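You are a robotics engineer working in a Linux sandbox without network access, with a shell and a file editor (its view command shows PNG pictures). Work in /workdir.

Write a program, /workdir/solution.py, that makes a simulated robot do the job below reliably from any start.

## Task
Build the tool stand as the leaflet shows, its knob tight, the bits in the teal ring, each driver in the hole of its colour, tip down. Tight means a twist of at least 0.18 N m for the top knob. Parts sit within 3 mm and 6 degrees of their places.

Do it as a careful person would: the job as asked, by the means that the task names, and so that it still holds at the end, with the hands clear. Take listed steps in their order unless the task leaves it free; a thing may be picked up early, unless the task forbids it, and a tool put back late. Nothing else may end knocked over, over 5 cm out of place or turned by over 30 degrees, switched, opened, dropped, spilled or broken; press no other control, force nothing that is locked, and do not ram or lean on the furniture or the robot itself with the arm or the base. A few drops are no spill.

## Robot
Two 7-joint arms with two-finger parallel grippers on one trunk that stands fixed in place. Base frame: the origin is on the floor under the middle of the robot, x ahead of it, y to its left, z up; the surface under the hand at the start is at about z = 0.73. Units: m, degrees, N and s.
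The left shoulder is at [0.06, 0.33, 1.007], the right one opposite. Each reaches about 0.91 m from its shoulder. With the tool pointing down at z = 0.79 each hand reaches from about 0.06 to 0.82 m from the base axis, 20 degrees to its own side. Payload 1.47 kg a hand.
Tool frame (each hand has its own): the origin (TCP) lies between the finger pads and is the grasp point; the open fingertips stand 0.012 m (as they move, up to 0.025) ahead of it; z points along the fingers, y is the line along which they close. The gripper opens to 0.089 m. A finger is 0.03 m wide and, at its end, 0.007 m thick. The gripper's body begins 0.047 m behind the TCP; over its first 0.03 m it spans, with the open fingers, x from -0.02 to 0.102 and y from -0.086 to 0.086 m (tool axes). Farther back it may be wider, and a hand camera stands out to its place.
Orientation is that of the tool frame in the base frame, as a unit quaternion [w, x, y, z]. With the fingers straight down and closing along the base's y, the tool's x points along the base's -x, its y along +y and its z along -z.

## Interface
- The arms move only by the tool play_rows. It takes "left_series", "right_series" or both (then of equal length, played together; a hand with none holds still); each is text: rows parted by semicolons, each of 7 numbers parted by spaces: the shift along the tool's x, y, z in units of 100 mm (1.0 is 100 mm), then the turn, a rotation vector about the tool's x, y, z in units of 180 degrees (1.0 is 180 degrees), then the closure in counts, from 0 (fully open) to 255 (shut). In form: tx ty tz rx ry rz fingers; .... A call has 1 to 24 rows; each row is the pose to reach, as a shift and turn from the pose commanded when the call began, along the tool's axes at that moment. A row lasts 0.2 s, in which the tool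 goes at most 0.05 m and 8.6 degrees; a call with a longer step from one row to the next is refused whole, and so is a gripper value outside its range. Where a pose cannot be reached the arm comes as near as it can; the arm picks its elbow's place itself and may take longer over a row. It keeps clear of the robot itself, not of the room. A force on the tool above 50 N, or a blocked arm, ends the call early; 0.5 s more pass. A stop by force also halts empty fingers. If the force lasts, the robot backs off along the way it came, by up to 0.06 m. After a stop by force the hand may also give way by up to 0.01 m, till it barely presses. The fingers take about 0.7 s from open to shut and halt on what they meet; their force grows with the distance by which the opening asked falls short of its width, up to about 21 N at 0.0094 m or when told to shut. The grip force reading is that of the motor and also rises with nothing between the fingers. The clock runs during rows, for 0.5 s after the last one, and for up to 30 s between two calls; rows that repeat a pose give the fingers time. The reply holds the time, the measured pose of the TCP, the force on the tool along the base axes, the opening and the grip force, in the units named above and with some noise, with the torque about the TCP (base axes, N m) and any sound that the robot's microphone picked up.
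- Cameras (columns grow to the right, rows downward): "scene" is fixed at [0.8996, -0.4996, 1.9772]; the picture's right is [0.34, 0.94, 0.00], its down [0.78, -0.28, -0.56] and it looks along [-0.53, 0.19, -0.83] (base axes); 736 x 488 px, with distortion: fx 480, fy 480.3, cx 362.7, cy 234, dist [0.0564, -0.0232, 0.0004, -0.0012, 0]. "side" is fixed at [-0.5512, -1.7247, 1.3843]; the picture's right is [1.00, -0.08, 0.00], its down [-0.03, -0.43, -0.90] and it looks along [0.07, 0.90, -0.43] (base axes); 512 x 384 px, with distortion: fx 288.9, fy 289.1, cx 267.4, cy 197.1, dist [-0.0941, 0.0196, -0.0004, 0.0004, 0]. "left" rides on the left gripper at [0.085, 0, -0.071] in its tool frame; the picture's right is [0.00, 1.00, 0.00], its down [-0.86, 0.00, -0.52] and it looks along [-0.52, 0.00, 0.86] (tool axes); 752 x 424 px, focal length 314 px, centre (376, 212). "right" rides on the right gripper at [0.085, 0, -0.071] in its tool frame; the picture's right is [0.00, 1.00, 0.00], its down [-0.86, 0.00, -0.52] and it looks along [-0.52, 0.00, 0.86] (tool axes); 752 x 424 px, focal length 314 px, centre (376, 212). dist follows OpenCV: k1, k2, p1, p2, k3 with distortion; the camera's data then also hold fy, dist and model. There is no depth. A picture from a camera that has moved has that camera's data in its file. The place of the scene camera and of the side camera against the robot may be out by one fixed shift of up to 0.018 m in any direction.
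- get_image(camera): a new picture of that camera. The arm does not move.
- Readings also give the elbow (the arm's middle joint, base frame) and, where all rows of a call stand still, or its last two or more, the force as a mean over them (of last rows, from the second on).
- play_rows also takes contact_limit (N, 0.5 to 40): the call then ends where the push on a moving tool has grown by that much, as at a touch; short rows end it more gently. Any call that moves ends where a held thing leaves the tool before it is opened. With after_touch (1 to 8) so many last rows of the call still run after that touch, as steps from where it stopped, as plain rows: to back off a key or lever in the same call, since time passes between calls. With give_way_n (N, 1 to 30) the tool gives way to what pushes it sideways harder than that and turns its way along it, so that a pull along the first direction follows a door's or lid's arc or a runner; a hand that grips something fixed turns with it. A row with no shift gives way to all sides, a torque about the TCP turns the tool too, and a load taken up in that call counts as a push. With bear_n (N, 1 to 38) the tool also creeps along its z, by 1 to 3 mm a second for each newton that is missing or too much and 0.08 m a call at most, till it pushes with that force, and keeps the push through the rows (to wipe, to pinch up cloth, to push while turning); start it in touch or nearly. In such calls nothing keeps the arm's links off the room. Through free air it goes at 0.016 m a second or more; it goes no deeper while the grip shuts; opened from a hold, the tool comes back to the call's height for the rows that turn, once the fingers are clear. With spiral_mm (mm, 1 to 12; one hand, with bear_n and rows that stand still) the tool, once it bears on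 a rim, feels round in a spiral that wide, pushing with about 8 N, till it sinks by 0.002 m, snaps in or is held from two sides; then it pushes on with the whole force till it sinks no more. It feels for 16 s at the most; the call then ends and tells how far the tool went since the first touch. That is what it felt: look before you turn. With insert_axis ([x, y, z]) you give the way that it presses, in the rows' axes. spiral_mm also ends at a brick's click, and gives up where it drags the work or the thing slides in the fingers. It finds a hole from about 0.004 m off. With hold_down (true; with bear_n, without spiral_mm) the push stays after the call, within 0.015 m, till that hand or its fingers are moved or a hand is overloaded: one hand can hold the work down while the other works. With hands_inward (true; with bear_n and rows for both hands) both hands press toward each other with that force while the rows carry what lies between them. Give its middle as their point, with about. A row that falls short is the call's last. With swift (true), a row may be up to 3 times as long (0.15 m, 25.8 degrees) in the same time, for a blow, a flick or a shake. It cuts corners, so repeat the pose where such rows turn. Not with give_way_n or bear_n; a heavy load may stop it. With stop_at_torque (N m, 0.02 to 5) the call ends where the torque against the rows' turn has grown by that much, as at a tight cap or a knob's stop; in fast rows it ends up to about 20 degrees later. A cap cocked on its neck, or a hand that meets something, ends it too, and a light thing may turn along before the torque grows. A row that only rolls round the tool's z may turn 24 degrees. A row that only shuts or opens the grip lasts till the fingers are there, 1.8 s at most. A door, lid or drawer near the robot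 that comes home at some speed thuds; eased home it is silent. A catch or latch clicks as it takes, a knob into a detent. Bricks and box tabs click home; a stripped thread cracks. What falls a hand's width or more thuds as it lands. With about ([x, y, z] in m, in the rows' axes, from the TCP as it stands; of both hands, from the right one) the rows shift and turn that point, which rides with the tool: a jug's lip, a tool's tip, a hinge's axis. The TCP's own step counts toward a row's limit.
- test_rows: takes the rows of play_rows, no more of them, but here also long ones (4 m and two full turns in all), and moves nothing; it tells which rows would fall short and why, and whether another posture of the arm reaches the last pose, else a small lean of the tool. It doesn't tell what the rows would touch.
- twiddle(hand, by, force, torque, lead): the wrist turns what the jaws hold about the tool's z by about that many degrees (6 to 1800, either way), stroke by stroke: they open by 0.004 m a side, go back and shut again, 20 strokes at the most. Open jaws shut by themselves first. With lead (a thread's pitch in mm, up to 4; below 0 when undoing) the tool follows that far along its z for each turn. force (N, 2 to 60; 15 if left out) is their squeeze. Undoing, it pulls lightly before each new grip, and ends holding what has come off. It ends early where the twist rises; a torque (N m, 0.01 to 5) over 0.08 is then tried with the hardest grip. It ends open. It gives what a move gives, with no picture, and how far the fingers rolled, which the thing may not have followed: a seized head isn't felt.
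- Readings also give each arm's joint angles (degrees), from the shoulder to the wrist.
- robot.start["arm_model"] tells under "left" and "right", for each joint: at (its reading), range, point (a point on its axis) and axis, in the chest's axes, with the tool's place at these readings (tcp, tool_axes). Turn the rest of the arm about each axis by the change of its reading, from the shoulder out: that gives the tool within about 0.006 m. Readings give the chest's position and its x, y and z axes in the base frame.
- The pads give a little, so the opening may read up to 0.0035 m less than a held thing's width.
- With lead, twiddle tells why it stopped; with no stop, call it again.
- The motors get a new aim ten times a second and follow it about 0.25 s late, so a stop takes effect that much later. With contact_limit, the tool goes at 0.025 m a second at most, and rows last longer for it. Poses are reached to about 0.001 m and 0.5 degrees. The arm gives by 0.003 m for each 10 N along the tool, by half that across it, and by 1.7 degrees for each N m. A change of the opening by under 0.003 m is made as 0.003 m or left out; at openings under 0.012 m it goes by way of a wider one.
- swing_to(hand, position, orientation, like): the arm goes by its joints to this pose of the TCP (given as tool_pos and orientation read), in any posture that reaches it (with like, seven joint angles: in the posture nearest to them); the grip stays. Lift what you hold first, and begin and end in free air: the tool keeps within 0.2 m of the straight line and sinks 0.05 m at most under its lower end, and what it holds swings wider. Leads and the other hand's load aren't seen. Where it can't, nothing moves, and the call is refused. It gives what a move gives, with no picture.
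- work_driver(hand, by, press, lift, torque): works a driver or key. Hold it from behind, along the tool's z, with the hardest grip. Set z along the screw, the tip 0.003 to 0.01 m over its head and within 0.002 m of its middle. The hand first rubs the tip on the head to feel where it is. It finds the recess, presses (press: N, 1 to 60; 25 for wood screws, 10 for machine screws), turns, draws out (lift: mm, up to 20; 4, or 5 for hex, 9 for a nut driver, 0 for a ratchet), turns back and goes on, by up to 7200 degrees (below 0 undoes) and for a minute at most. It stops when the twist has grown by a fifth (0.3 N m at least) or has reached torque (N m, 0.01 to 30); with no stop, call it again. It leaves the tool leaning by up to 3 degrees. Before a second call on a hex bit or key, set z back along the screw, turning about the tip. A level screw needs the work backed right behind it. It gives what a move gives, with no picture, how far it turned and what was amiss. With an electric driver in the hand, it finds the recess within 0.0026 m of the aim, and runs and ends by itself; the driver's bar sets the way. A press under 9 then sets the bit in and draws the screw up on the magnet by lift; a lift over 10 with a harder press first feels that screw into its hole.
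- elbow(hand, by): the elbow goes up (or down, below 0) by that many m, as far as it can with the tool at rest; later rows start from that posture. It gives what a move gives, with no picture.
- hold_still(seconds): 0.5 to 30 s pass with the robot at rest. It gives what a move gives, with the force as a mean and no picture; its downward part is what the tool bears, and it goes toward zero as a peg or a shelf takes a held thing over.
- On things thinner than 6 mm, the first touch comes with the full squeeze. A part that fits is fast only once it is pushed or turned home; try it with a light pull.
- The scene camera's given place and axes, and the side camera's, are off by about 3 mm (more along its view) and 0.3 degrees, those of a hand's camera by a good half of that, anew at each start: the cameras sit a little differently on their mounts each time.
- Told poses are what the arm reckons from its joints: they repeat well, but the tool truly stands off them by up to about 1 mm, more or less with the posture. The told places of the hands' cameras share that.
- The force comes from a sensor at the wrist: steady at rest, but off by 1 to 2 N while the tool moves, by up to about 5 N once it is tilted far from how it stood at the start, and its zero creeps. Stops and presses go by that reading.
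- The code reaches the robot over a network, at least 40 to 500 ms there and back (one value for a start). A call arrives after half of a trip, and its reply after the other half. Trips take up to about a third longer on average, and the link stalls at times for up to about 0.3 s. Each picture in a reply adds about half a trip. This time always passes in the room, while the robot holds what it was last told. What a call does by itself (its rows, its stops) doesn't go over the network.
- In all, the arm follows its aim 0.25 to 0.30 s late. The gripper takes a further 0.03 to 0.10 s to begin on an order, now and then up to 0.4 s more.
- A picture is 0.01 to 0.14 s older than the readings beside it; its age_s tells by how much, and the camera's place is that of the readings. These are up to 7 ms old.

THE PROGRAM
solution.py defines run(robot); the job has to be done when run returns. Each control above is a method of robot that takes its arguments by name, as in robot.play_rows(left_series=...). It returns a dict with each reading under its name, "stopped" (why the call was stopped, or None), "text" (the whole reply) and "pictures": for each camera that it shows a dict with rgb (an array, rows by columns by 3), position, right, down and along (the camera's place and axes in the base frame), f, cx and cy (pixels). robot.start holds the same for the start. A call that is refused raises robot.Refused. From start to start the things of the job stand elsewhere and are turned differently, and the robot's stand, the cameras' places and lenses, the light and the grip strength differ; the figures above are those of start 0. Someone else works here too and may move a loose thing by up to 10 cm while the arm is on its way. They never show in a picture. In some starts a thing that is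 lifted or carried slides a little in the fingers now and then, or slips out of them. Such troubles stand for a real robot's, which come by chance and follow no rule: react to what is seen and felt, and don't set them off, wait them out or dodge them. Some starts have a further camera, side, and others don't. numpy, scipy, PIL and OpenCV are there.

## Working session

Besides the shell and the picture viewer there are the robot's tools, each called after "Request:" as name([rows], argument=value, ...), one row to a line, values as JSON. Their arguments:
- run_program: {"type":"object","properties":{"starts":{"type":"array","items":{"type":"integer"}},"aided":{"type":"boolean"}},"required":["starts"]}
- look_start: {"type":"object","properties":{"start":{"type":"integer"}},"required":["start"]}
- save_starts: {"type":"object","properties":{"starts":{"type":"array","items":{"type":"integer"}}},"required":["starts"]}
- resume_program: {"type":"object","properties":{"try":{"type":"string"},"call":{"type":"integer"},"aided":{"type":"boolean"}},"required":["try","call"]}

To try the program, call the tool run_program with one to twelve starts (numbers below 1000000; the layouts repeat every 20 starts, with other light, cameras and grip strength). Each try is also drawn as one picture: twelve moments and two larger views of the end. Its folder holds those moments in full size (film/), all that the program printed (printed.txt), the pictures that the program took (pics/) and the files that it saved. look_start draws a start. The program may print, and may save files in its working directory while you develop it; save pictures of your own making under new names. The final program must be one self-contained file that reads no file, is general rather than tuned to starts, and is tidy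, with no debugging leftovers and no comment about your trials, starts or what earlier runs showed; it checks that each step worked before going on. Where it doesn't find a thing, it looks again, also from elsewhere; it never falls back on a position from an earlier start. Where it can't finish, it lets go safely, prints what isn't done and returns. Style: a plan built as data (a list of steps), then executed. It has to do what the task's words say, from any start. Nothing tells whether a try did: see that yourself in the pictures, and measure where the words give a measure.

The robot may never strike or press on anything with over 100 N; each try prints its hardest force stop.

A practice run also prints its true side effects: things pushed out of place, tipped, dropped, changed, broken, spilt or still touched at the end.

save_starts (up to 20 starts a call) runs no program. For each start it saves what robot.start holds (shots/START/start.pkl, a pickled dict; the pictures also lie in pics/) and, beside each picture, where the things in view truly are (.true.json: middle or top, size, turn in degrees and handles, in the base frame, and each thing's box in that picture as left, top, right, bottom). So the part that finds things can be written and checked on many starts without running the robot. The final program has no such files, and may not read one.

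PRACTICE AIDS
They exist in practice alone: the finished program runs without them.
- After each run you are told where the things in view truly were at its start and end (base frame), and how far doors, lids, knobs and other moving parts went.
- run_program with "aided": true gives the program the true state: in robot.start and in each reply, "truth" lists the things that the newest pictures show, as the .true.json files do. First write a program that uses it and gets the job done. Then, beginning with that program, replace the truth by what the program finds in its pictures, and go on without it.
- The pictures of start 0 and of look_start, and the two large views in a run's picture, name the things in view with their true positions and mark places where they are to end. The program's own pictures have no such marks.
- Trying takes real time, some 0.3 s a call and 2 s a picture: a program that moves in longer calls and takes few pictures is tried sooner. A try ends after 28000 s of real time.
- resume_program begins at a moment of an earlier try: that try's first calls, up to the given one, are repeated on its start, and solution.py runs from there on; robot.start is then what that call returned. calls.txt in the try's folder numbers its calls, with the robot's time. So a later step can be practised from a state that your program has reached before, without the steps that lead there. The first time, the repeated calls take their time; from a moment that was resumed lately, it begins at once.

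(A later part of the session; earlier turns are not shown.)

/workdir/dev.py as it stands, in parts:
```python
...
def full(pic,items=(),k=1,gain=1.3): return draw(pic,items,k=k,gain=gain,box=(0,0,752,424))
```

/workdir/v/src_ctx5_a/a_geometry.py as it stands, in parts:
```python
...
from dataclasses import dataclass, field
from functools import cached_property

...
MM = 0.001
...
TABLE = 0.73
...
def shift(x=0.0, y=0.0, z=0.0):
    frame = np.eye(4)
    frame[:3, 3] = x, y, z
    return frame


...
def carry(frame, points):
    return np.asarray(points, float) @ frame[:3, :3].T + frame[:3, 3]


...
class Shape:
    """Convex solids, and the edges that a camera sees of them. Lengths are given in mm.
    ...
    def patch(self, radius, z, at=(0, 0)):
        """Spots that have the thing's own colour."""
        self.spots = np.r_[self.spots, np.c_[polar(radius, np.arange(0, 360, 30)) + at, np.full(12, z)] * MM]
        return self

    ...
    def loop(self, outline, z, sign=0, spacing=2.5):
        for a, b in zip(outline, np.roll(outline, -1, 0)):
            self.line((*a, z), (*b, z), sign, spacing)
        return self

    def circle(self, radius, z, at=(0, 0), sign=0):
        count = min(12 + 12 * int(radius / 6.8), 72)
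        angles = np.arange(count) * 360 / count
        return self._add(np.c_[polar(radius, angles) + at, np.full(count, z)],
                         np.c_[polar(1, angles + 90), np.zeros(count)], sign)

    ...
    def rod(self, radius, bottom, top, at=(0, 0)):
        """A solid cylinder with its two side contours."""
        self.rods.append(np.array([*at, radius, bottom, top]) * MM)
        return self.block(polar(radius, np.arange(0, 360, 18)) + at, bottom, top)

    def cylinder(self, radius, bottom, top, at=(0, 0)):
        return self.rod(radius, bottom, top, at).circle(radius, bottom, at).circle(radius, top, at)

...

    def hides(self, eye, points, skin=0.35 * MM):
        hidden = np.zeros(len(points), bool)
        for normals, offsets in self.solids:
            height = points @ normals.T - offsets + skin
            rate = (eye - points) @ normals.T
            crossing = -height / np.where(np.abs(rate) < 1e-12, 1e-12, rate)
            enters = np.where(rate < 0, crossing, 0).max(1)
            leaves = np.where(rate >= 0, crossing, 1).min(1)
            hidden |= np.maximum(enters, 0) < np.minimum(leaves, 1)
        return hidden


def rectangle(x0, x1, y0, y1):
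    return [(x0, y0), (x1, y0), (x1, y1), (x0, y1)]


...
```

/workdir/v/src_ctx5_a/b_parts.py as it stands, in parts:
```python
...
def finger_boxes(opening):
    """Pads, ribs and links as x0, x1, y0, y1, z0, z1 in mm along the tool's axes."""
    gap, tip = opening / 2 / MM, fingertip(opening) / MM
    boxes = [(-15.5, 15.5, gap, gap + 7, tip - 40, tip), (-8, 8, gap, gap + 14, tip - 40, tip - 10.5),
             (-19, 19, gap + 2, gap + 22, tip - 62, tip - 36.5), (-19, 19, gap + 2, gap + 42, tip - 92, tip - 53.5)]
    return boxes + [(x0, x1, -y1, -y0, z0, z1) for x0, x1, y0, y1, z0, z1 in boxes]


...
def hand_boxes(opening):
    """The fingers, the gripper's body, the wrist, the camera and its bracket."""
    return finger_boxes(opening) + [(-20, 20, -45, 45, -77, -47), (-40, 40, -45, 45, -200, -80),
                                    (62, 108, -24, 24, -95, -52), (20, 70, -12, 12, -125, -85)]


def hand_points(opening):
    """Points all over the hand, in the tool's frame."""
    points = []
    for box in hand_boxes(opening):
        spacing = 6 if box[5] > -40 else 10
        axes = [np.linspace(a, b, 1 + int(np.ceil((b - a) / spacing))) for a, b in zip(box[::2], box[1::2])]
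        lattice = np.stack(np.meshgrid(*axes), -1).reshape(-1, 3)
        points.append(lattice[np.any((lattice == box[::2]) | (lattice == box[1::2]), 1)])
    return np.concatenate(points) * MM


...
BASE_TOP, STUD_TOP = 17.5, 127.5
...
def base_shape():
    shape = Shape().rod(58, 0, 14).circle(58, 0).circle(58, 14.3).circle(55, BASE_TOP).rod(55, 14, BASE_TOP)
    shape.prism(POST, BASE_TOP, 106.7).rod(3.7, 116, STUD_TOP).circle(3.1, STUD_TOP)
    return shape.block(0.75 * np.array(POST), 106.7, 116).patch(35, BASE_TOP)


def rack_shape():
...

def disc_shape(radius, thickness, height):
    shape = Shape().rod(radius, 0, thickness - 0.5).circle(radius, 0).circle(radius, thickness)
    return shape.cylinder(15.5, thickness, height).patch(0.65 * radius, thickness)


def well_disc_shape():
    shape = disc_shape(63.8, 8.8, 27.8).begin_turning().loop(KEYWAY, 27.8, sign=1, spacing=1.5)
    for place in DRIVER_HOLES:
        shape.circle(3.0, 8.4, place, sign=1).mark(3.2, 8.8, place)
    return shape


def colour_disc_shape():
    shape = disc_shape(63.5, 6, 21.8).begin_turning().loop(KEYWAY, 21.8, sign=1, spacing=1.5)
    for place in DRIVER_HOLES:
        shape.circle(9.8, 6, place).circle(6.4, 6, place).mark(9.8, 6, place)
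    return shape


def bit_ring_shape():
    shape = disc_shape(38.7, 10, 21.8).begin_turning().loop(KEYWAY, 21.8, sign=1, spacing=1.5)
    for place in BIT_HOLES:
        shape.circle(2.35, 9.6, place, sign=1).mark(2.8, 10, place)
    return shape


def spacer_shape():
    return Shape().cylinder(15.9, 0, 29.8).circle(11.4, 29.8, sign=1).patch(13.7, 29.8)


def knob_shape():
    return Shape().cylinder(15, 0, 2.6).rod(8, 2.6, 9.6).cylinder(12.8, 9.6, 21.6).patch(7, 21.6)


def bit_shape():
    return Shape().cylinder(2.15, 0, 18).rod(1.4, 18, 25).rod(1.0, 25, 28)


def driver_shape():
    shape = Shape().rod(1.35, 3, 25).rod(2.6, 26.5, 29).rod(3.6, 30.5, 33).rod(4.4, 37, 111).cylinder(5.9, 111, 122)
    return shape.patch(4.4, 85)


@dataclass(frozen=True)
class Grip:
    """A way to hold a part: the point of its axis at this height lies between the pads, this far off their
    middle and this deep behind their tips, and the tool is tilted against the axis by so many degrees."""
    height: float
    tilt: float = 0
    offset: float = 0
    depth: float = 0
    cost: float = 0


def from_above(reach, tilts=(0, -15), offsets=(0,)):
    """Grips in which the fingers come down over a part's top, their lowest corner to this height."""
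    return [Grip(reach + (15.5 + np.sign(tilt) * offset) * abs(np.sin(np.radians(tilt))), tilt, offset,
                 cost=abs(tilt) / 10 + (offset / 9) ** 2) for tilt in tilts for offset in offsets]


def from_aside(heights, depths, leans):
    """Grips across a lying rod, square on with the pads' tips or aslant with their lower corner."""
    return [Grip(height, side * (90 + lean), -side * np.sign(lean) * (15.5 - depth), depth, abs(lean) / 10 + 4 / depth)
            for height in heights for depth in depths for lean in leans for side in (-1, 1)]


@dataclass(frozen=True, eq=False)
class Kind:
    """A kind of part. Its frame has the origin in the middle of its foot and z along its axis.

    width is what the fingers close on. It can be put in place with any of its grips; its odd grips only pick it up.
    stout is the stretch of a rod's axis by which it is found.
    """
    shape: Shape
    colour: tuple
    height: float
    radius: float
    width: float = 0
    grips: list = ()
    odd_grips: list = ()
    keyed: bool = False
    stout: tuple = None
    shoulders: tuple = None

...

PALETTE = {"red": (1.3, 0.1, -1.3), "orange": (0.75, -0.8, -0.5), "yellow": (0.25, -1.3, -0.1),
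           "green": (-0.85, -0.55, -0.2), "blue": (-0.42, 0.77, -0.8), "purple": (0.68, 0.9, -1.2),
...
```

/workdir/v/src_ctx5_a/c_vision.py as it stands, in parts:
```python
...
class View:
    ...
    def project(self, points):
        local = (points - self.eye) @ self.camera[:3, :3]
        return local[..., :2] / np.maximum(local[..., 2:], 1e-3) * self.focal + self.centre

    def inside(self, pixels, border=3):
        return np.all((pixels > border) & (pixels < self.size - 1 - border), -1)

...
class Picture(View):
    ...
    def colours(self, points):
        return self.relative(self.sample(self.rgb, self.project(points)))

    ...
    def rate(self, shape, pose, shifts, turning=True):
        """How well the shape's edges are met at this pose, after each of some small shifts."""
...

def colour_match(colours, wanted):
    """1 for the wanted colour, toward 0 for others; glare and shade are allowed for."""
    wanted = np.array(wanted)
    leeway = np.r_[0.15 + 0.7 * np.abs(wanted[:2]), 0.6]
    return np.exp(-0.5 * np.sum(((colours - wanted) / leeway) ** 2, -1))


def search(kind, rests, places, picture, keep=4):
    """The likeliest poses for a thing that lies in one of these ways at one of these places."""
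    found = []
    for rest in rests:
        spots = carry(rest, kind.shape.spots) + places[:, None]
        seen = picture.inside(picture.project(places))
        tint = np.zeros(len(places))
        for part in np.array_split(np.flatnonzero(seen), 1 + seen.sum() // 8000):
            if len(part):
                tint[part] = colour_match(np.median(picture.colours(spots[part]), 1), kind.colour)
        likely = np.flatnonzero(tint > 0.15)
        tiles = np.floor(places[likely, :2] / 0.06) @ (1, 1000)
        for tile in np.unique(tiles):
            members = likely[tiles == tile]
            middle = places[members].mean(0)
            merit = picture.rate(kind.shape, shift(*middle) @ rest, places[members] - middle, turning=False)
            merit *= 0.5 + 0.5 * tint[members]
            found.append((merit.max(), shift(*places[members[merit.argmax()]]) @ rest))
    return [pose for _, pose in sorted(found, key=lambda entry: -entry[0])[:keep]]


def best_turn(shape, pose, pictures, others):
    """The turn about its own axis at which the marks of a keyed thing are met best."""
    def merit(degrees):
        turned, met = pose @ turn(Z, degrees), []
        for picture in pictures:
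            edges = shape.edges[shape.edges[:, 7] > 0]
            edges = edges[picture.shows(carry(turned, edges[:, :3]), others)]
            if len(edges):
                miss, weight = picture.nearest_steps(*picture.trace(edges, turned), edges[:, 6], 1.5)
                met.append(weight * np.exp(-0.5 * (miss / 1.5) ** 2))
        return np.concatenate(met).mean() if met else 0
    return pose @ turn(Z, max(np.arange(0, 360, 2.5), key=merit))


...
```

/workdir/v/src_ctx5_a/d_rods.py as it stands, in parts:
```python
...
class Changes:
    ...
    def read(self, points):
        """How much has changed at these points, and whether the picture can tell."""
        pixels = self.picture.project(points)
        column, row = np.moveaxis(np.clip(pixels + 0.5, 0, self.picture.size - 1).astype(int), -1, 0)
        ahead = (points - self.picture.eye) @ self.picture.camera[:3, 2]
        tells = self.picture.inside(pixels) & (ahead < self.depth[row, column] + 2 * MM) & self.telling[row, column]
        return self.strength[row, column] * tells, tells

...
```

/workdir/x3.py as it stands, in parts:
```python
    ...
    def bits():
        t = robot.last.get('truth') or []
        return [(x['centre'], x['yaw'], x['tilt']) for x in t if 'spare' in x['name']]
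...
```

View /workdir/v/a.png

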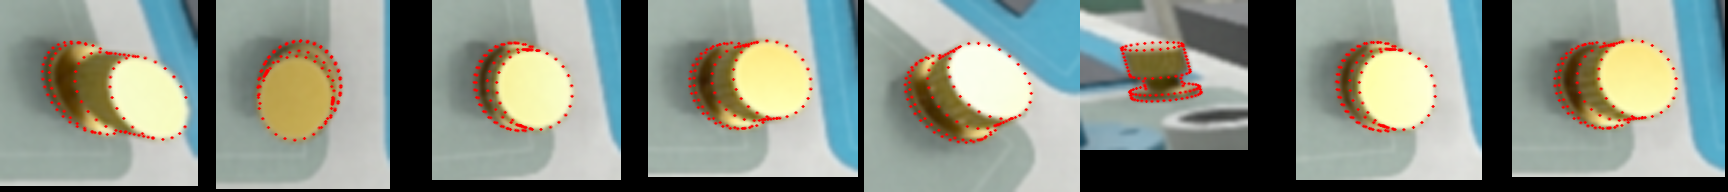

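```bash
cd /workdir
python3 - <<'E'
import re
def sub(f,a,b,n=1):
    s=open(f).read(); assert s.count(a)>=1,(f,a[:50]); open(f,'w').write(s.replace(a,b) if n==0 else s.replace(a,b,n))
f='src/a_geometry.py'
sub(f,'''    def hides(self, eye, points, skin=0.35 * MM):''','''    def distance(self, points, up, limit):
        """How near these points come to the solids, up to a limit; height over a face that looks up counts tenfold."""
        for (normals, offsets), corners in zip(self.solids, self.corners):
            near = points[np.all((points > corners.min(0) - limit) & (points < corners.max(0) + limit), 1)]
            heights = (near @ normals.T - offsets) * np.where(normals @ up > 0.95, 10, 1)
            limit = heights.max(1).min(initial=limit)
        return limit

    def hides(self, eye, points, skin=0.35 * MM):''')
f='src/b_parts.py'
sub(f,'''(-19, 19, gap + 2, gap + 42, tip - 92, tip - 53.5)]''','''(-12, 12, gap + 2, 0.71 * gap + 55, tip - 92, tip - 53.5)]''')
sub(f,'''    """The fingers, the gripper's body, the wrist, the camera and its bracket."""
    return finger_boxes(opening) + [(-20, 20, -45, 45, -77, -47), (-40, 40, -45, 45, -200, -80),
                                    (62, 108, -24, 24, -95, -52), (20, 70, -12, 12, -125, -85)]''','''    """The fingers, the gripper's body, the box on its side, the wrist, the camera and its bracket."""
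    return finger_boxes(opening) + [(-24, 28, -53, 53, -80, -46), (-56, -30, -17, 17, -117, -78), (-37, 38, -50, 50, -200, -80),
                                    (73, 103, -15, 15, -97, -60), (103, 111, -15, 15, -88, -68), (36, 85, -7, 7, -125, -85)]''')
sub(f,'''def hand_points(opening):
    """Points all over the hand, in the tool's frame."""
    points = []
    for box in hand_boxes(opening):
        spacing = 6 if box[5] > -40 else 10''','''@lru_cache
def hand_points(opening):
    """Points all over the hand, in the tool's frame."""
    points = []
    for box in hand_boxes(opening):
        spacing = 5 if box[5] > 0 else 8 if box[5] > -40 else 11''')
sub('src/a_geometry.py','import cached_property','import cached_property, lru_cache')
sub(f,'''def disc_shape(''','''def leaflet_shape():
    """The lowest row of the leaflet's pictures; x runs up the sheet."""
    shape = Shape().loop(rectangle(10, 98, -200, 0), 0, spacing=8).loop(rectangle(10, 98, 0, 200), 0, spacing=8)
    for radius in (7.5, 20.5, 34):
        shape.circle(radius, 0, (50, -101))
    return shape.patch(12, 0, (50, -101))


def disc_shape(''')
sub(f,'''.circle(11.4, 29.8, sign=1).patch(13.7, 29.8)''','''.circle(11.4, 29.8, sign=1).patch(13.7, 29.8)''')
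sub(f,'''.cylinder(12.8, 9.6, 21.6).patch(7, 21.6)''','''.cylinder(12.8, 9.6, 21.6).patch(7, 21.6).patch(11, 12)''')
s=open(f).read(); i=s.index('@dataclass(frozen=True)\nclass Grip'); j=s.index('PALETTE =')
s=s[:i]+'''@dataclass(frozen=True)
class Grip:
    """A way to hold a part where it is this wide: the point of its axis at this height lies between the pads, this far
    off their middle and this deep behind their tips; the tool is tilted against the axis and rolled by so many degrees."""
    width: float
    height: float
    tilt: float = 0
    offset: float = 0
    depth: float = 0
    cost: float = 0
    roll: float = 0


def from_above(width, reach, tilts=(0, -15), offsets=(0,)):
    """Grips in which the fingers come down over a part's top, their lowest corner to this height."""
    return [Grip(width, reach + (15.5 + np.sign(tilt) * offset) * abs(np.sin(np.radians(tilt))), tilt, offset,
                 cost=abs(tilt) / 10 + (offset / 9) ** 2) for tilt in tilts for offset in offsets]


def from_aside(width, heights, depths, leans):
    """Grips across a lying rod, square on with the pads' tips or aslant with their lower corner."""
    return [Grip(width, height, side * (90 + lean), -side * np.sign(lean) * (15.5 - depth), depth, abs(lean) / 10 + 4 / depth)
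            for height in heights for depth in depths for lean in leans for side in (-1, 1)]


def aslant(width, height, tilts):
    """Grips in which a stout part can be turned over by a right angle between two touches of the table."""
    return [Grip(width, height, side * tilt, offset, 4, 1) for tilt in tilts for side in (-1, 1) for offset in (-4, 0, 4)]


def by_the_ends(length):
    """Grips with a pad on either end of a short rod."""
    return [Grip(length, length / 2, 90, offset, depth, 6 / depth, 90)
            for offset, depth in ((0, 1.5), (13, 1.5), (-13, 1.5), (14.2, 1.1), (-14.2, 1.1))]


@dataclass(frozen=True, eq=False)
class Kind:
    """A kind of part. Its frame has the origin in the middle of its foot and z along its axis.

    It can be put in place with any of its grips; its odd grips only pick it up. leans are the angles at which it
    stays on a table. A rod is found by the stout stretch of its axis, and by its shoulders.
    """
    shape: Shape
    colour: tuple
    height: float
    radius: float
    grips: list = ()
    odd_grips: list = ()
    leans: tuple = (0, 180)
    keyed: bool = False
    stout: tuple = None
    shoulders: tuple = None


ANY_WAY = (0, 90, -90, 180)
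BASE = Kind(base_shape(), (0.1, 0.12, -0.85), STUD_TOP, 58)
RACK = Kind(rack_shape(), (0.09, 0.15, -0.7), 52, 100)
LEAFLET = Kind(leaflet_shape(), (-0.65, 0.26, -0.3), 0, 200)
WELL_DISC = Kind(well_disc_shape(), (0.09, 0.13, -0.8), 28, 64, from_above(32, 11, [-27]), from_above(32, 11), keyed=True)
COLOUR_DISC = Kind(colour_disc_shape(), (0.1, 0.11, 0.14), 22, 64, from_above(32, 8.5), keyed=True)
BIT_RING = Kind(bit_ring_shape(), (-0.65, 0.26, 0.0), 22, 39, from_above(32, 12),
                [Grip(77.5, 8, 180), Grip(77.5, 4, 160, 0, 2), Grip(77.5, 4, -160, 0, 2)], keyed=True)
SPACER = Kind(spacer_shape(), (0.1, 0.06, 0.4), 30, 16, from_above(32, 16), aslant(32, 22, (30, 40, 50, 60)), ANY_WAY)
KNOB = Kind(knob_shape(), (0.4, -1.0, -0.1), 22, 15, from_above(26, 6.5, [0]),
            aslant(26, 18, (30, 38, 52, 60)) + aslant(30, 3, (120, 130, 140, 150)), ANY_WAY)
BIT = Kind(bit_shape(), None, 28, 2.3, from_above(4.5, 11, [0], (-5, 5, -9, 9, -13, 13)),
           from_aside(4.5, (-8, 9, 26), (1.5, 3), [0]) + from_aside(4.5, (4, 14), (1.1, 2.5), (-45, -25, 25, 45))
           + from_above(4.5, 3, (0, -20, 20), (-13, 13)) + by_the_ends(28), (90, -90, 0), stout=(0, 25), shoulders=(0, 18, 28))
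DRIVER = Kind(driver_shape(), None, 122, 5.2, from_above(11.5, 101.5, (0, -15, 15, -30)),
              from_aside(9, (54, 66, 78, 92), (3.5, 7), [0]) + from_aside(9, (46, 60, 74, 88), (2.5, 6), (-40, -20, 20, 40))
              + from_aside(11.5, [120], (3.5, 7), [0]) + from_aside(11.5, [116], (2.5, 6), (-40, -20, 20, 40))
              + from_above(11.5, 101.5, (30, -45, 45)), (90, -90), stout=(30, 111), shoulders=(36, 111, 122))

'''+s[j:]
open(f,'w').write(s)
f='src/c_vision.py'
s=open(f).read(); i=s.index('def colour_match'); j=s.index('def best_turn')
s=s[:i]+'''def colour_match(colours, wanted):
    """1 for the wanted colour, toward 0 for others; glare and shade are allowed for."""
    wanted = np.array(wanted)
    leeway = np.r_[0.15 + 0.7 * np.abs(wanted[:2]), 0.6 + 0.4 * np.abs(wanted[:2]).max()]
    return np.exp(-0.5 * np.sum(((colours - wanted) / leeway) ** 2, -1))


def tint(kind, spots, picture):
    """How well the twelve best of these spots have a kind's colour; a polished face may glare."""
    return np.median(np.sort(colour_match(picture.colours(spots), kind.colour))[..., -12:], -1)


def settle(kind, rests, places, ground):
    """For each place, in which of these rests a thing lies lowest on the ground, and where it then is."""
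    heights, pending = np.full((len(rests), len(places)), np.inf), np.arange(len(places))
    for rest, found in zip(rests, heights):
        points = carry(rest, kind.shape.points)
        points = points[np.argsort(points[:, 2])][::1 + len(points) // 130]
        found[pending] = (ground(places[pending, None] + points) - points[:, 2]).max(1)
        if rest is rests[0]:
            pending = np.flatnonzero(found + points[0, 2] > TABLE + MM)
    return heights.argmin(0), np.c_[places[:, :2], heights.min(0)]


def search(kind, rests, choices, places, picture):
    """The merits and poses of the likeliest things that lie at these places, each in the rest chosen for it."""
    spots, match, found = np.array([carry(rest, kind.shape.spots) for rest in rests]), np.zeros(len(places)), []
    seen = np.flatnonzero(picture.inside(picture.project(places + spots[choices, 0])))
    for some in np.array_split(seen, 1 + len(seen) // 8000) if len(seen) else []:
        match[some] = tint(kind, spots[choices[some]] + places[some, None], picture)
    likely = np.flatnonzero(match > 0.15)
    tiles = np.floor(places[likely, :2] / 0.06) @ (1, 100) + 10000 * choices[likely]
    for tile in np.unique(tiles):
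        members = likely[tiles == tile]
        middle, rest = places[members].mean(0), rests[choices[members[0]]]
        merit = picture.rate(kind.shape, shift(*middle) @ rest, places[members] - middle, turning=False)
        merit *= 0.5 + 0.5 * match[members]
        found.append((merit.max(), shift(*places[members[merit.argmax()]]) @ rest))
    return sorted(found, key=lambda entry: -entry[0])


'''+s[j:]
open(f,'w').write(s)
E
```

```text
(no output)
```

```bash
cd /workdir && wc -l src/*.py && cat src/a_geometry.py && cat src/b_parts.py
```

```text
  227 src/a_geometry.py
  227 src/b_parts.py
  267 src/c_vision.py
  198 src/d_rods.py
  155 src/e_arm.py
  474 src/f_bench.py
  377 src/g_skills.py
  129 src/h_plan.py
 2054 total
import itertools
from dataclasses import dataclass, field
from functools import cached_property, lru_cache

import cv2
import numpy as np
from scipy.optimize import linear_sum_assignment
from scipy.spatial.transform import Rotation

MM = 0.001
X, Y, Z = np.eye(3)
TABLE = 0.73


# ---------------------------------------------------------------- frames

def shift(x=0.0, y=0.0, z=0.0):
    frame = np.eye(4)
    frame[:3, 3] = x, y, z
    return frame


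def turn(axis, degrees):
    frame = np.eye(4)
    frame[:3, :3] = Rotation.from_rotvec(np.asarray(axis, float) * degrees, degrees=True).as_matrix()
    return frame


def inverse(frame):
    return np.linalg.inv(frame)


def carry(frame, points):
    return np.asarray(points, float) @ frame[:3, :3].T + frame[:3, 3]


def nudged(frame, step):
    """The frame after a shift and a rotation vector (radians), both along its own axes."""
    change = shift(*step[:3])
    change[:3, :3] = Rotation.from_rotvec(step[3:]).as_matrix()
    return frame @ change


def step_between(a, b):
    """The nudge that takes frame a to frame b."""
    change = inverse(a) @ b
    return np.r_[change[:3, 3], Rotation.from_matrix(change[:3, :3]).as_rotvec()]


def yaw_of(frame):
    return np.degrees(np.arctan2(frame[1, 0] - frame[0, 1], frame[0, 0] + frame[1, 1]))


def lean_of(frame):
    return np.degrees(np.arccos(np.clip(frame[2, 2], -1, 1)))


def wrapped(degrees, period=360):
    return (degrees + period / 2) % period - period / 2


def raised(pose, by):
    return shift(z=by) @ pose


def polar(radius, degrees):
    return radius * np.stack([np.cos(np.radians(degrees)), np.sin(np.radians(degrees))], -1)


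def grid(middle, xs, ys, spacing):
    """Places on the table, within these ranges round a middle."""
    x, y = np.meshgrid(np.arange(*xs, spacing) + middle[0], np.arange(*ys, spacing) + middle[1])
    return np.c_[x.ravel(), y.ravel(), np.full(x.size, TABLE)]


def unit(vectors):
    return vectors / (np.linalg.norm(vectors, axis=-1, keepdims=True) + 1e-12)


# ---------------------------------------------------------------- shapes

class Shape:
    """Convex solids, and the edges that a camera sees of them. Lengths are given in mm.

    An edge's sign is +1 where it is known to be darker on the inside, else 0.
    """

    def __init__(self):
        self.solids, self.corners, self.rods, self.marks = [], [], [], []
        self.edges, self.spots = np.zeros((0, 8)), np.zeros((0, 3))
        self.turning = False

    def _add(self, points, tangents, sign):
        rows = np.c_[points * MM, unit(tangents), np.tile([sign, self.turning], (len(points), 1))]
        self.edges = np.r_[self.edges, rows]
        return self

    def begin_turning(self):
        """The edges added from here on tell how a round thing is turned."""
        self.turning = True
        return self

    def patch(self, radius, z, at=(0, 0)):
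        """Spots that have the thing's own colour."""
        self.spots = np.r_[self.spots, np.c_[polar(radius, np.arange(0, 360, 30)) + at, np.full(12, z)] * MM]
        return self

    def line(self, a, b, sign=0, spacing=2.5):
        a, b = np.array(a, float), np.array(b, float)
        count = int(np.clip(np.linalg.norm(b - a) / spacing, 3, 30))
        points = a + np.outer((np.arange(count) + 1) / (count + 1), b - a)
        return self._add(points, np.tile(b - a, (count, 1)), sign)

    def loop(self, outline, z, sign=0, spacing=2.5):
        for a, b in zip(outline, np.roll(outline, -1, 0)):
            self.line((*a, z), (*b, z), sign, spacing)
        return self

    def circle(self, radius, z, at=(0, 0), sign=0):
        count = min(12 + 12 * int(radius / 6.8), 72)
        angles = np.arange(count) * 360 / count
        return self._add(np.c_[polar(radius, angles) + at, np.full(count, z)],
                         np.c_[polar(1, angles + 90), np.zeros(count)], sign)

    def mark(self, radius, z, at):
        """A round hole, screw or ring of paint in an otherwise plain face."""
        self.marks.append(np.array([*at, z, radius]) * MM)
        return self

    def block(self, outline, bottom, top):
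        """A solid prism without edges; its outline runs anticlockwise."""
        outline = np.array(outline, float)
        sides = unit(np.roll(outline, -1, 0) - outline)
        normals = np.c_[sides[:, 1], -sides[:, 0], np.zeros(len(sides))]
        offsets = np.r_[np.sum(normals[:, :2] * outline, 1), top, -bottom] * MM
        self.solids.append((np.r_[normals, [Z, -Z]], offsets))
        self.corners.append(np.array([(*corner, z) for corner in outline for z in (bottom, top)]) * MM)
        return self

    def prism(self, outline, bottom, top):
        for corner in outline:
            self.line((*corner, bottom), (*corner, top))
        return self.block(outline, bottom, top).loop(outline, bottom).loop(outline, top)

    def rod(self, radius, bottom, top, at=(0, 0)):
        """A solid cylinder with its two side contours."""
        self.rods.append(np.array([*at, radius, bottom, top]) * MM)
        return self.block(polar(radius, np.arange(0, 360, 18)) + at, bottom, top)

    def cylinder(self, radius, bottom, top, at=(0, 0)):
        return self.rod(radius, bottom, top, at).circle(radius, bottom, at).circle(radius, top, at)

    @cached_property
    def points(self):
        """Points in and on the solids, for checking that there is room for the shape."""
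        points = []
        for corners in self.corners:
            bottom, top, middle = corners[0::2], corners[1::2], corners.mean(0) * (1, 1, 0)
            for share in np.linspace(0, 1, 2 + int((top - bottom)[0, 2] / 0.008)):
                layer = bottom + share * (top - bottom)
                points += [middle + (layer - middle) * (scale, scale, 1) for scale in (1, 0.7, 0.35)]
        return np.concatenate(points)

    def seen_from(self, eye):
        """All edge points for an eye at this place, as rows of point, tangent, sign and turning mark."""
        rows = [self.edges]
        for x, y, radius, bottom, top in self.rods:
            distance = np.hypot(eye[0] - x, eye[1] - y)
            if distance < 1.5 * radius:
                continue
            toward = np.degrees(np.arctan2(eye[1] - y, eye[0] - x))
            count = int(np.clip((top - bottom) / (1.5 * MM), 1, 30))
            heights = bottom + (top - bottom) * (np.arange(count) + 0.5) / count
            for side in (-1, 1):
                spot = polar(radius, toward + side * np.degrees(np.arccos(radius / distance))) + (x, y)
                rows.append(np.c_[np.tile(spot, (count, 1)), heights, np.tile([0, 0, 1, 0, 0], (count, 1))])
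        return np.concatenate(rows)

    def distance(self, points, up, limit):
        """How near these points come to the solids, up to a limit; height over a face that looks up counts tenfold."""
        for (normals, offsets), corners in zip(self.solids, self.corners):
            near = points[np.all((points > corners.min(0) - limit) & (points < corners.max(0) + limit), 1)]
            heights = (near @ normals.T - offsets) * np.where(normals @ up > 0.95, 10, 1)
            limit = heights.max(1).min(initial=limit)
        return limit

    def hides(self, eye, points, skin=0.35 * MM):
        hidden = np.zeros(len(points), bool)
        for normals, offsets in self.solids:
            height = points @ normals.T - offsets + skin
            rate = (eye - points) @ normals.T
            crossing = -height / np.where(np.abs(rate) < 1e-12, 1e-12, rate)
            enters = np.where(rate < 0, crossing, 0).max(1)
            leaves = np.where(rate >= 0, crossing, 1).min(1)
            hidden |= np.maximum(enters, 0) < np.minimum(leaves, 1)
        return hidden


def rectangle(x0, x1, y0, y1):
    return [(x0, y0), (x1, y0), (x1, y1), (x0, y1)]


@dataclass(eq=False)
class Body:
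    shape: Shape
    pose: np.ndarray = None

    def hides(self, eye, points):
        local = inverse(self.pose)
        return self.shape.hides(carry(local, eye), carry(local, points))


class Group:
    """Bodies that keep their places in a common frame; it can be fitted like one shape."""

    def __init__(self, bodies, frame):
        self.members = [Body(body.shape, inverse(frame) @ body.pose) for body in bodies]

    def seen_from(self, eye):
        rows = []
        for member in self.members:
            edges = member.shape.seen_from(carry(inverse(member.pose), eye))
            rows.append(np.c_[carry(member.pose, edges[:, :3]), edges[:, 3:6] @ member.pose[:3, :3].T, edges[:, 6:]])
        return np.concatenate(rows)

    def hides(self, eye, points):
        return np.any([member.hides(eye, points) for member in self.members], 0)


# ---------------------------------------------------------------- the hand

DOWN = turn(Y, 180)
CAMERA_MOUNT = shift(0.0851, 0, -0.0705) @ turn(Y, -31.14) @ turn(Z, 90)
PIXEL_ORIGIN = -0.5
FULL_OPENING = 0.0888


def fingertip(opening):
    """How far the fingertips stand ahead of the TCP; they swing on links 55 mm long."""
    return np.sqrt(0.055 ** 2 - (opening / 2 - 0.010) ** 2) - 0.03


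def finger_boxes(opening):
    """Pads, ribs and links as x0, x1, y0, y1, z0, z1 in mm along the tool's axes."""
    gap, tip = opening / 2 / MM, fingertip(opening) / MM
    boxes = [(-15.5, 15.5, gap, gap + 7, tip - 40, tip), (-8, 8, gap, gap + 14, tip - 40, tip - 10.5),
             (-19, 19, gap + 2, gap + 22, tip - 62, tip - 36.5), (-12, 12, gap + 2, 0.71 * gap + 55, tip - 92, tip - 53.5)]
    return boxes + [(x0, x1, -y1, -y0, z0, z1) for x0, x1, y0, y1, z0, z1 in boxes]


def finger_shape(opening):
    """The fingers as they block the view, a little oversize."""
    shape = Shape()
    for x0, x1, y0, y1, z0, z1 in finger_boxes(opening):
        shape.block(rectangle(x0 - 2, x1 + 2, y0 - 1, y1 + 1), z0, z1)
    return shape


def open_finger_outline():
    shape = Shape()
    for side in (-1, 1):
        inner, outer = side * 44.4, side * 51.05
        shape.line((-14.7, inner, -17), (-14.7, inner, 10), spacing=1.5)
        shape.line((-14, inner, 11.15), (14, inner, 11.15), spacing=1.5)
        shape.line((15.9, outer, 1), (15.9, outer, 11), spacing=1)
        shape.line((15.9, side * 46.4, 9.7), (15.9, outer, 9.7), spacing=1)
    return shape


def hand_boxes(opening):
    """The fingers, the gripper's body, the box on its side, the wrist, the camera and its bracket."""
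    return finger_boxes(opening) + [(-24, 28, -53, 53, -80, -46), (-56, -30, -17, 17, -117, -78), (-37, 38, -50, 50, -200, -80),
                                    (73, 103, -15, 15, -97, -60), (103, 111, -15, 15, -88, -68), (36, 85, -7, 7, -125, -85)]


@lru_cache
def hand_points(opening):
    """Points all over the hand, in the tool's frame."""
    points = []
    for box in hand_boxes(opening):
        spacing = 5 if box[5] > 0 else 8 if box[5] > -40 else 11
        axes = [np.linspace(a, b, 1 + int(np.ceil((b - a) / spacing))) for a, b in zip(box[::2], box[1::2])]
        lattice = np.stack(np.meshgrid(*axes), -1).reshape(-1, 3)
        points.append(lattice[np.any((lattice == box[::2]) | (lattice == box[1::2]), 1)])
    return np.concatenate(points) * MM


def distance_from_hand(opening, points):
    """How near these points of the tool's frame come to the hand."""
    boxes = np.array(hand_boxes(opening))[:, None] * MM
    outside = np.maximum(np.maximum(boxes[..., ::2] - points, points - boxes[..., 1::2]), 0)
    return np.linalg.norm(outside, axis=-1).min()


# ---------------------------------------------------------------- the kit (mm)

KEYWAY = [(-6.05, -10.1), (6.05, -6.0), (6.05, 6.0), (-6.05, 10.1)]
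POST = [(-5.85, -9.8), (5.85, -5.9), (5.85, 5.9), (-5.85, 9.8)]
BASE_TOP, STUD_TOP = 17.5, 127.5
DRIVER_HOLES = polar(53, np.arange(0, 360, 45))
BIT_HOLES = polar(31, np.arange(0, 360, 60))
RACK_BITS = [(0, 25 * (k - 2.5)) for k in range(6)]
RACK_DRIVERS = [(x, 36 * (k - 1.5)) for x in (79, 115) for k in range(4)]
RACK_FLOOR, BIT_SEAT, DRIVER_SEAT = 4, 4, -53.6


def base_shape():
    shape = Shape().rod(58, 0, 14).circle(58, 0).circle(58, 14.3).circle(55, BASE_TOP).rod(55, 14, BASE_TOP)
    shape.prism(POST, BASE_TOP, 106.7).rod(3.7, 116, STUD_TOP).circle(3.1, STUD_TOP)
    return shape.block(0.75 * np.array(POST), 106.7, 116).patch(35, BASE_TOP)


def rack_shape():
    shape = Shape().prism(rectangle(61, 133, -72, 72), RACK_FLOOR, 52).prism(rectangle(-13, 13, -72, 72), 0, 11.8)
    shape.block(rectangle(-13, 133, -72, 72), 0, RACK_FLOOR)
    for y in (-72, 72):
        shape.line((13, y, RACK_FLOOR), (61, y, RACK_FLOOR))
    for place in RACK_BITS:
        shape.circle(3.3, 11.8, place).mark(3.3, 11.8, place)
    for place in RACK_DRIVERS:
        shape.mark(6, 52, place)
    for y in (-54, 54):
        shape.mark(3, RACK_FLOOR, (37, y))
    return shape.patch(18, RACK_FLOOR, (37, 0))


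def leaflet_shape():
    """The lowest row of the leaflet's pictures; x runs up the sheet."""
    shape = Shape().loop(rectangle(10, 98, -200, 0), 0, spacing=8).loop(rectangle(10, 98, 0, 200), 0, spacing=8)
    for radius in (7.5, 20.5, 34):
        shape.circle(radius, 0, (50, -101))
    return shape.patch(12, 0, (50, -101))


def disc_shape(radius, thickness, height):
    shape = Shape().rod(radius, 0, thickness - 0.5).circle(radius, 0).circle(radius, thickness)
    return shape.cylinder(15.5, thickness, height).patch(0.65 * radius, thickness)


def well_disc_shape():
    shape = disc_shape(63.8, 8.8, 27.8).begin_turning().loop(KEYWAY, 27.8, sign=1, spacing=1.5)
    for place in DRIVER_HOLES:
        shape.circle(3.0, 8.4, place, sign=1).mark(3.2, 8.8, place)
    return shape


def colour_disc_shape():
    shape = disc_shape(63.5, 6, 21.8).begin_turning().loop(KEYWAY, 21.8, sign=1, spacing=1.5)
    for place in DRIVER_HOLES:
        shape.circle(9.8, 6, place).circle(6.4, 6, place).mark(9.8, 6, place)
    return shape


def bit_ring_shape():
    shape = disc_shape(38.7, 10, 21.8).begin_turning().loop(KEYWAY, 21.8, sign=1, spacing=1.5)
    for place in BIT_HOLES:
        shape.circle(2.35, 9.6, place, sign=1).mark(2.8, 10, place)
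    return shape


def spacer_shape():
    return Shape().cylinder(15.9, 0, 29.8).circle(11.4, 29.8, sign=1).patch(13.7, 29.8)


def knob_shape():
    return Shape().cylinder(15, 0, 2.6).rod(8, 2.6, 9.6).cylinder(12.8, 9.6, 21.6).patch(7, 21.6).patch(11, 12)


def bit_shape():
    return Shape().cylinder(2.15, 0, 18).rod(1.4, 18, 25).rod(1.0, 25, 28)


def driver_shape():
    shape = Shape().rod(1.35, 3, 25).rod(2.6, 26.5, 29).rod(3.6, 30.5, 33).rod(4.4, 37, 111).cylinder(5.9, 111, 122)
    return shape.patch(4.4, 85)


@dataclass(frozen=True)
class Grip:
    """A way to hold a part where it is this wide: the point of its axis at this height lies between the pads, this far
    off their middle and this deep behind their tips; the tool is tilted against the axis and rolled by so many degrees."""
    width: float
    height: float
    tilt: float = 0
    offset: float = 0
    depth: float = 0
    cost: float = 0
    roll: float = 0


def from_above(width, reach, tilts=(0, -15), offsets=(0,)):
    """Grips in which the fingers come down over a part's top, their lowest corner to this height."""
    return [Grip(width, reach + (15.5 + np.sign(tilt) * offset) * abs(np.sin(np.radians(tilt))), tilt, offset,
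                 cost=abs(tilt) / 10 + (offset / 9) ** 2) for tilt in tilts for offset in offsets]


def from_aside(width, heights, depths, leans):
    """Grips across a lying rod, square on with the pads' tips or aslant with their lower corner."""
    return [Grip(width, height, side * (90 + lean), -side * np.sign(lean) * (15.5 - depth), depth, abs(lean) / 10 + 4 / depth)
            for height in heights for depth in depths for lean in leans for side in (-1, 1)]


def aslant(width, height, tilts):
    """Grips in which a stout part can be turned over by a right angle between two touches of the table."""
    return [Grip(width, height, side * tilt, offset, 4, 1) for tilt in tilts for side in (-1, 1) for offset in (-4, 0, 4)]


def by_the_ends(length):
    """Grips with a pad on either end of a short rod."""
    return [Grip(length, length / 2, 90, offset, depth, 6 / depth, 90)
            for offset, depth in ((0, 1.5), (13, 1.5), (-13, 1.5), (14.2, 1.1), (-14.2, 1.1))]


@dataclass(frozen=True, eq=False)
class Kind:
    """A kind of part. Its frame has the origin in the middle of its foot and z along its axis.

    It can be put in place with any of its grips; its odd grips only pick it up. leans are the angles at which it
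    stays on a table. A rod is found by the stout stretch of its axis, and by its shoulders.
    """
    shape: Shape
    colour: tuple
    height: float
    radius: float
    grips: list = ()
    odd_grips: list = ()
    leans: tuple = (0, 180)
    keyed: bool = False
    stout: tuple = None
    shoulders: tuple = None


ANY_WAY = (0, 90, -90, 180)
BASE = Kind(base_shape(), (0.1, 0.12, -0.85), STUD_TOP, 58)
RACK = Kind(rack_shape(), (0.09, 0.15, -0.7), 52, 100)
LEAFLET = Kind(leaflet_shape(), (-0.65, 0.26, -0.3), 0, 200)
WELL_DISC = Kind(well_disc_shape(), (0.09, 0.13, -0.8), 28, 64, from_above(32, 11, [-27]), from_above(32, 11), keyed=True)
COLOUR_DISC = Kind(colour_disc_shape(), (0.1, 0.11, 0.14), 22, 64, from_above(32, 8.5), keyed=True)
BIT_RING = Kind(bit_ring_shape(), (-0.65, 0.26, 0.0), 22, 39, from_above(32, 12),
                [Grip(77.5, 8, 180), Grip(77.5, 4, 160, 0, 2), Grip(77.5, 4, -160, 0, 2)], keyed=True)
SPACER = Kind(spacer_shape(), (0.1, 0.06, 0.4), 30, 16, from_above(32, 16), aslant(32, 22, (30, 40, 50, 60)), ANY_WAY)
KNOB = Kind(knob_shape(), (0.4, -1.0, -0.1), 22, 15, from_above(26, 6.5, [0]),
            aslant(26, 18, (30, 38, 52, 60)) + aslant(30, 3, (120, 130, 140, 150)), ANY_WAY)
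BIT = Kind(bit_shape(), None, 28, 2.3, from_above(4.5, 11, [0], (-5, 5, -9, 9, -13, 13)),
           from_aside(4.5, (-8, 9, 26), (1.5, 3), [0]) + from_aside(4.5, (4, 14), (1.1, 2.5), (-45, -25, 25, 45))
           + from_above(4.5, 3, (0, -20, 20), (-13, 13)) + by_the_ends(28), (90, -90, 0), stout=(0, 25), shoulders=(0, 18, 28))
DRIVER = Kind(driver_shape(), None, 122, 5.2, from_above(11.5, 101.5, (0, -15, 15, -30)),
              from_aside(9, (54, 66, 78, 92), (3.5, 7), [0]) + from_aside(9, (46, 60, 74, 88), (2.5, 6), (-40, -20, 20, 40))
              + from_aside(11.5, [120], (3.5, 7), [0]) + from_aside(11.5, [116], (2.5, 6), (-40, -20, 20, 40))
              + from_above(11.5, 101.5, (30, -45, 45)), (90, -90), stout=(30, 111), shoulders=(36, 111, 122))

PALETTE = {"red": (1.3, 0.1, -1.3), "orange": (0.75, -0.8, -0.5), "yellow": (0.25, -1.3, -0.1),
           "green": (-0.85, -0.55, -0.2), "blue": (-0.42, 0.77, -0.8), "purple": (0.68, 0.9, -1.2),
           "white": (0.08, 0.07, 0.1), "black": (0.1, 0.05, -1.2)}
```

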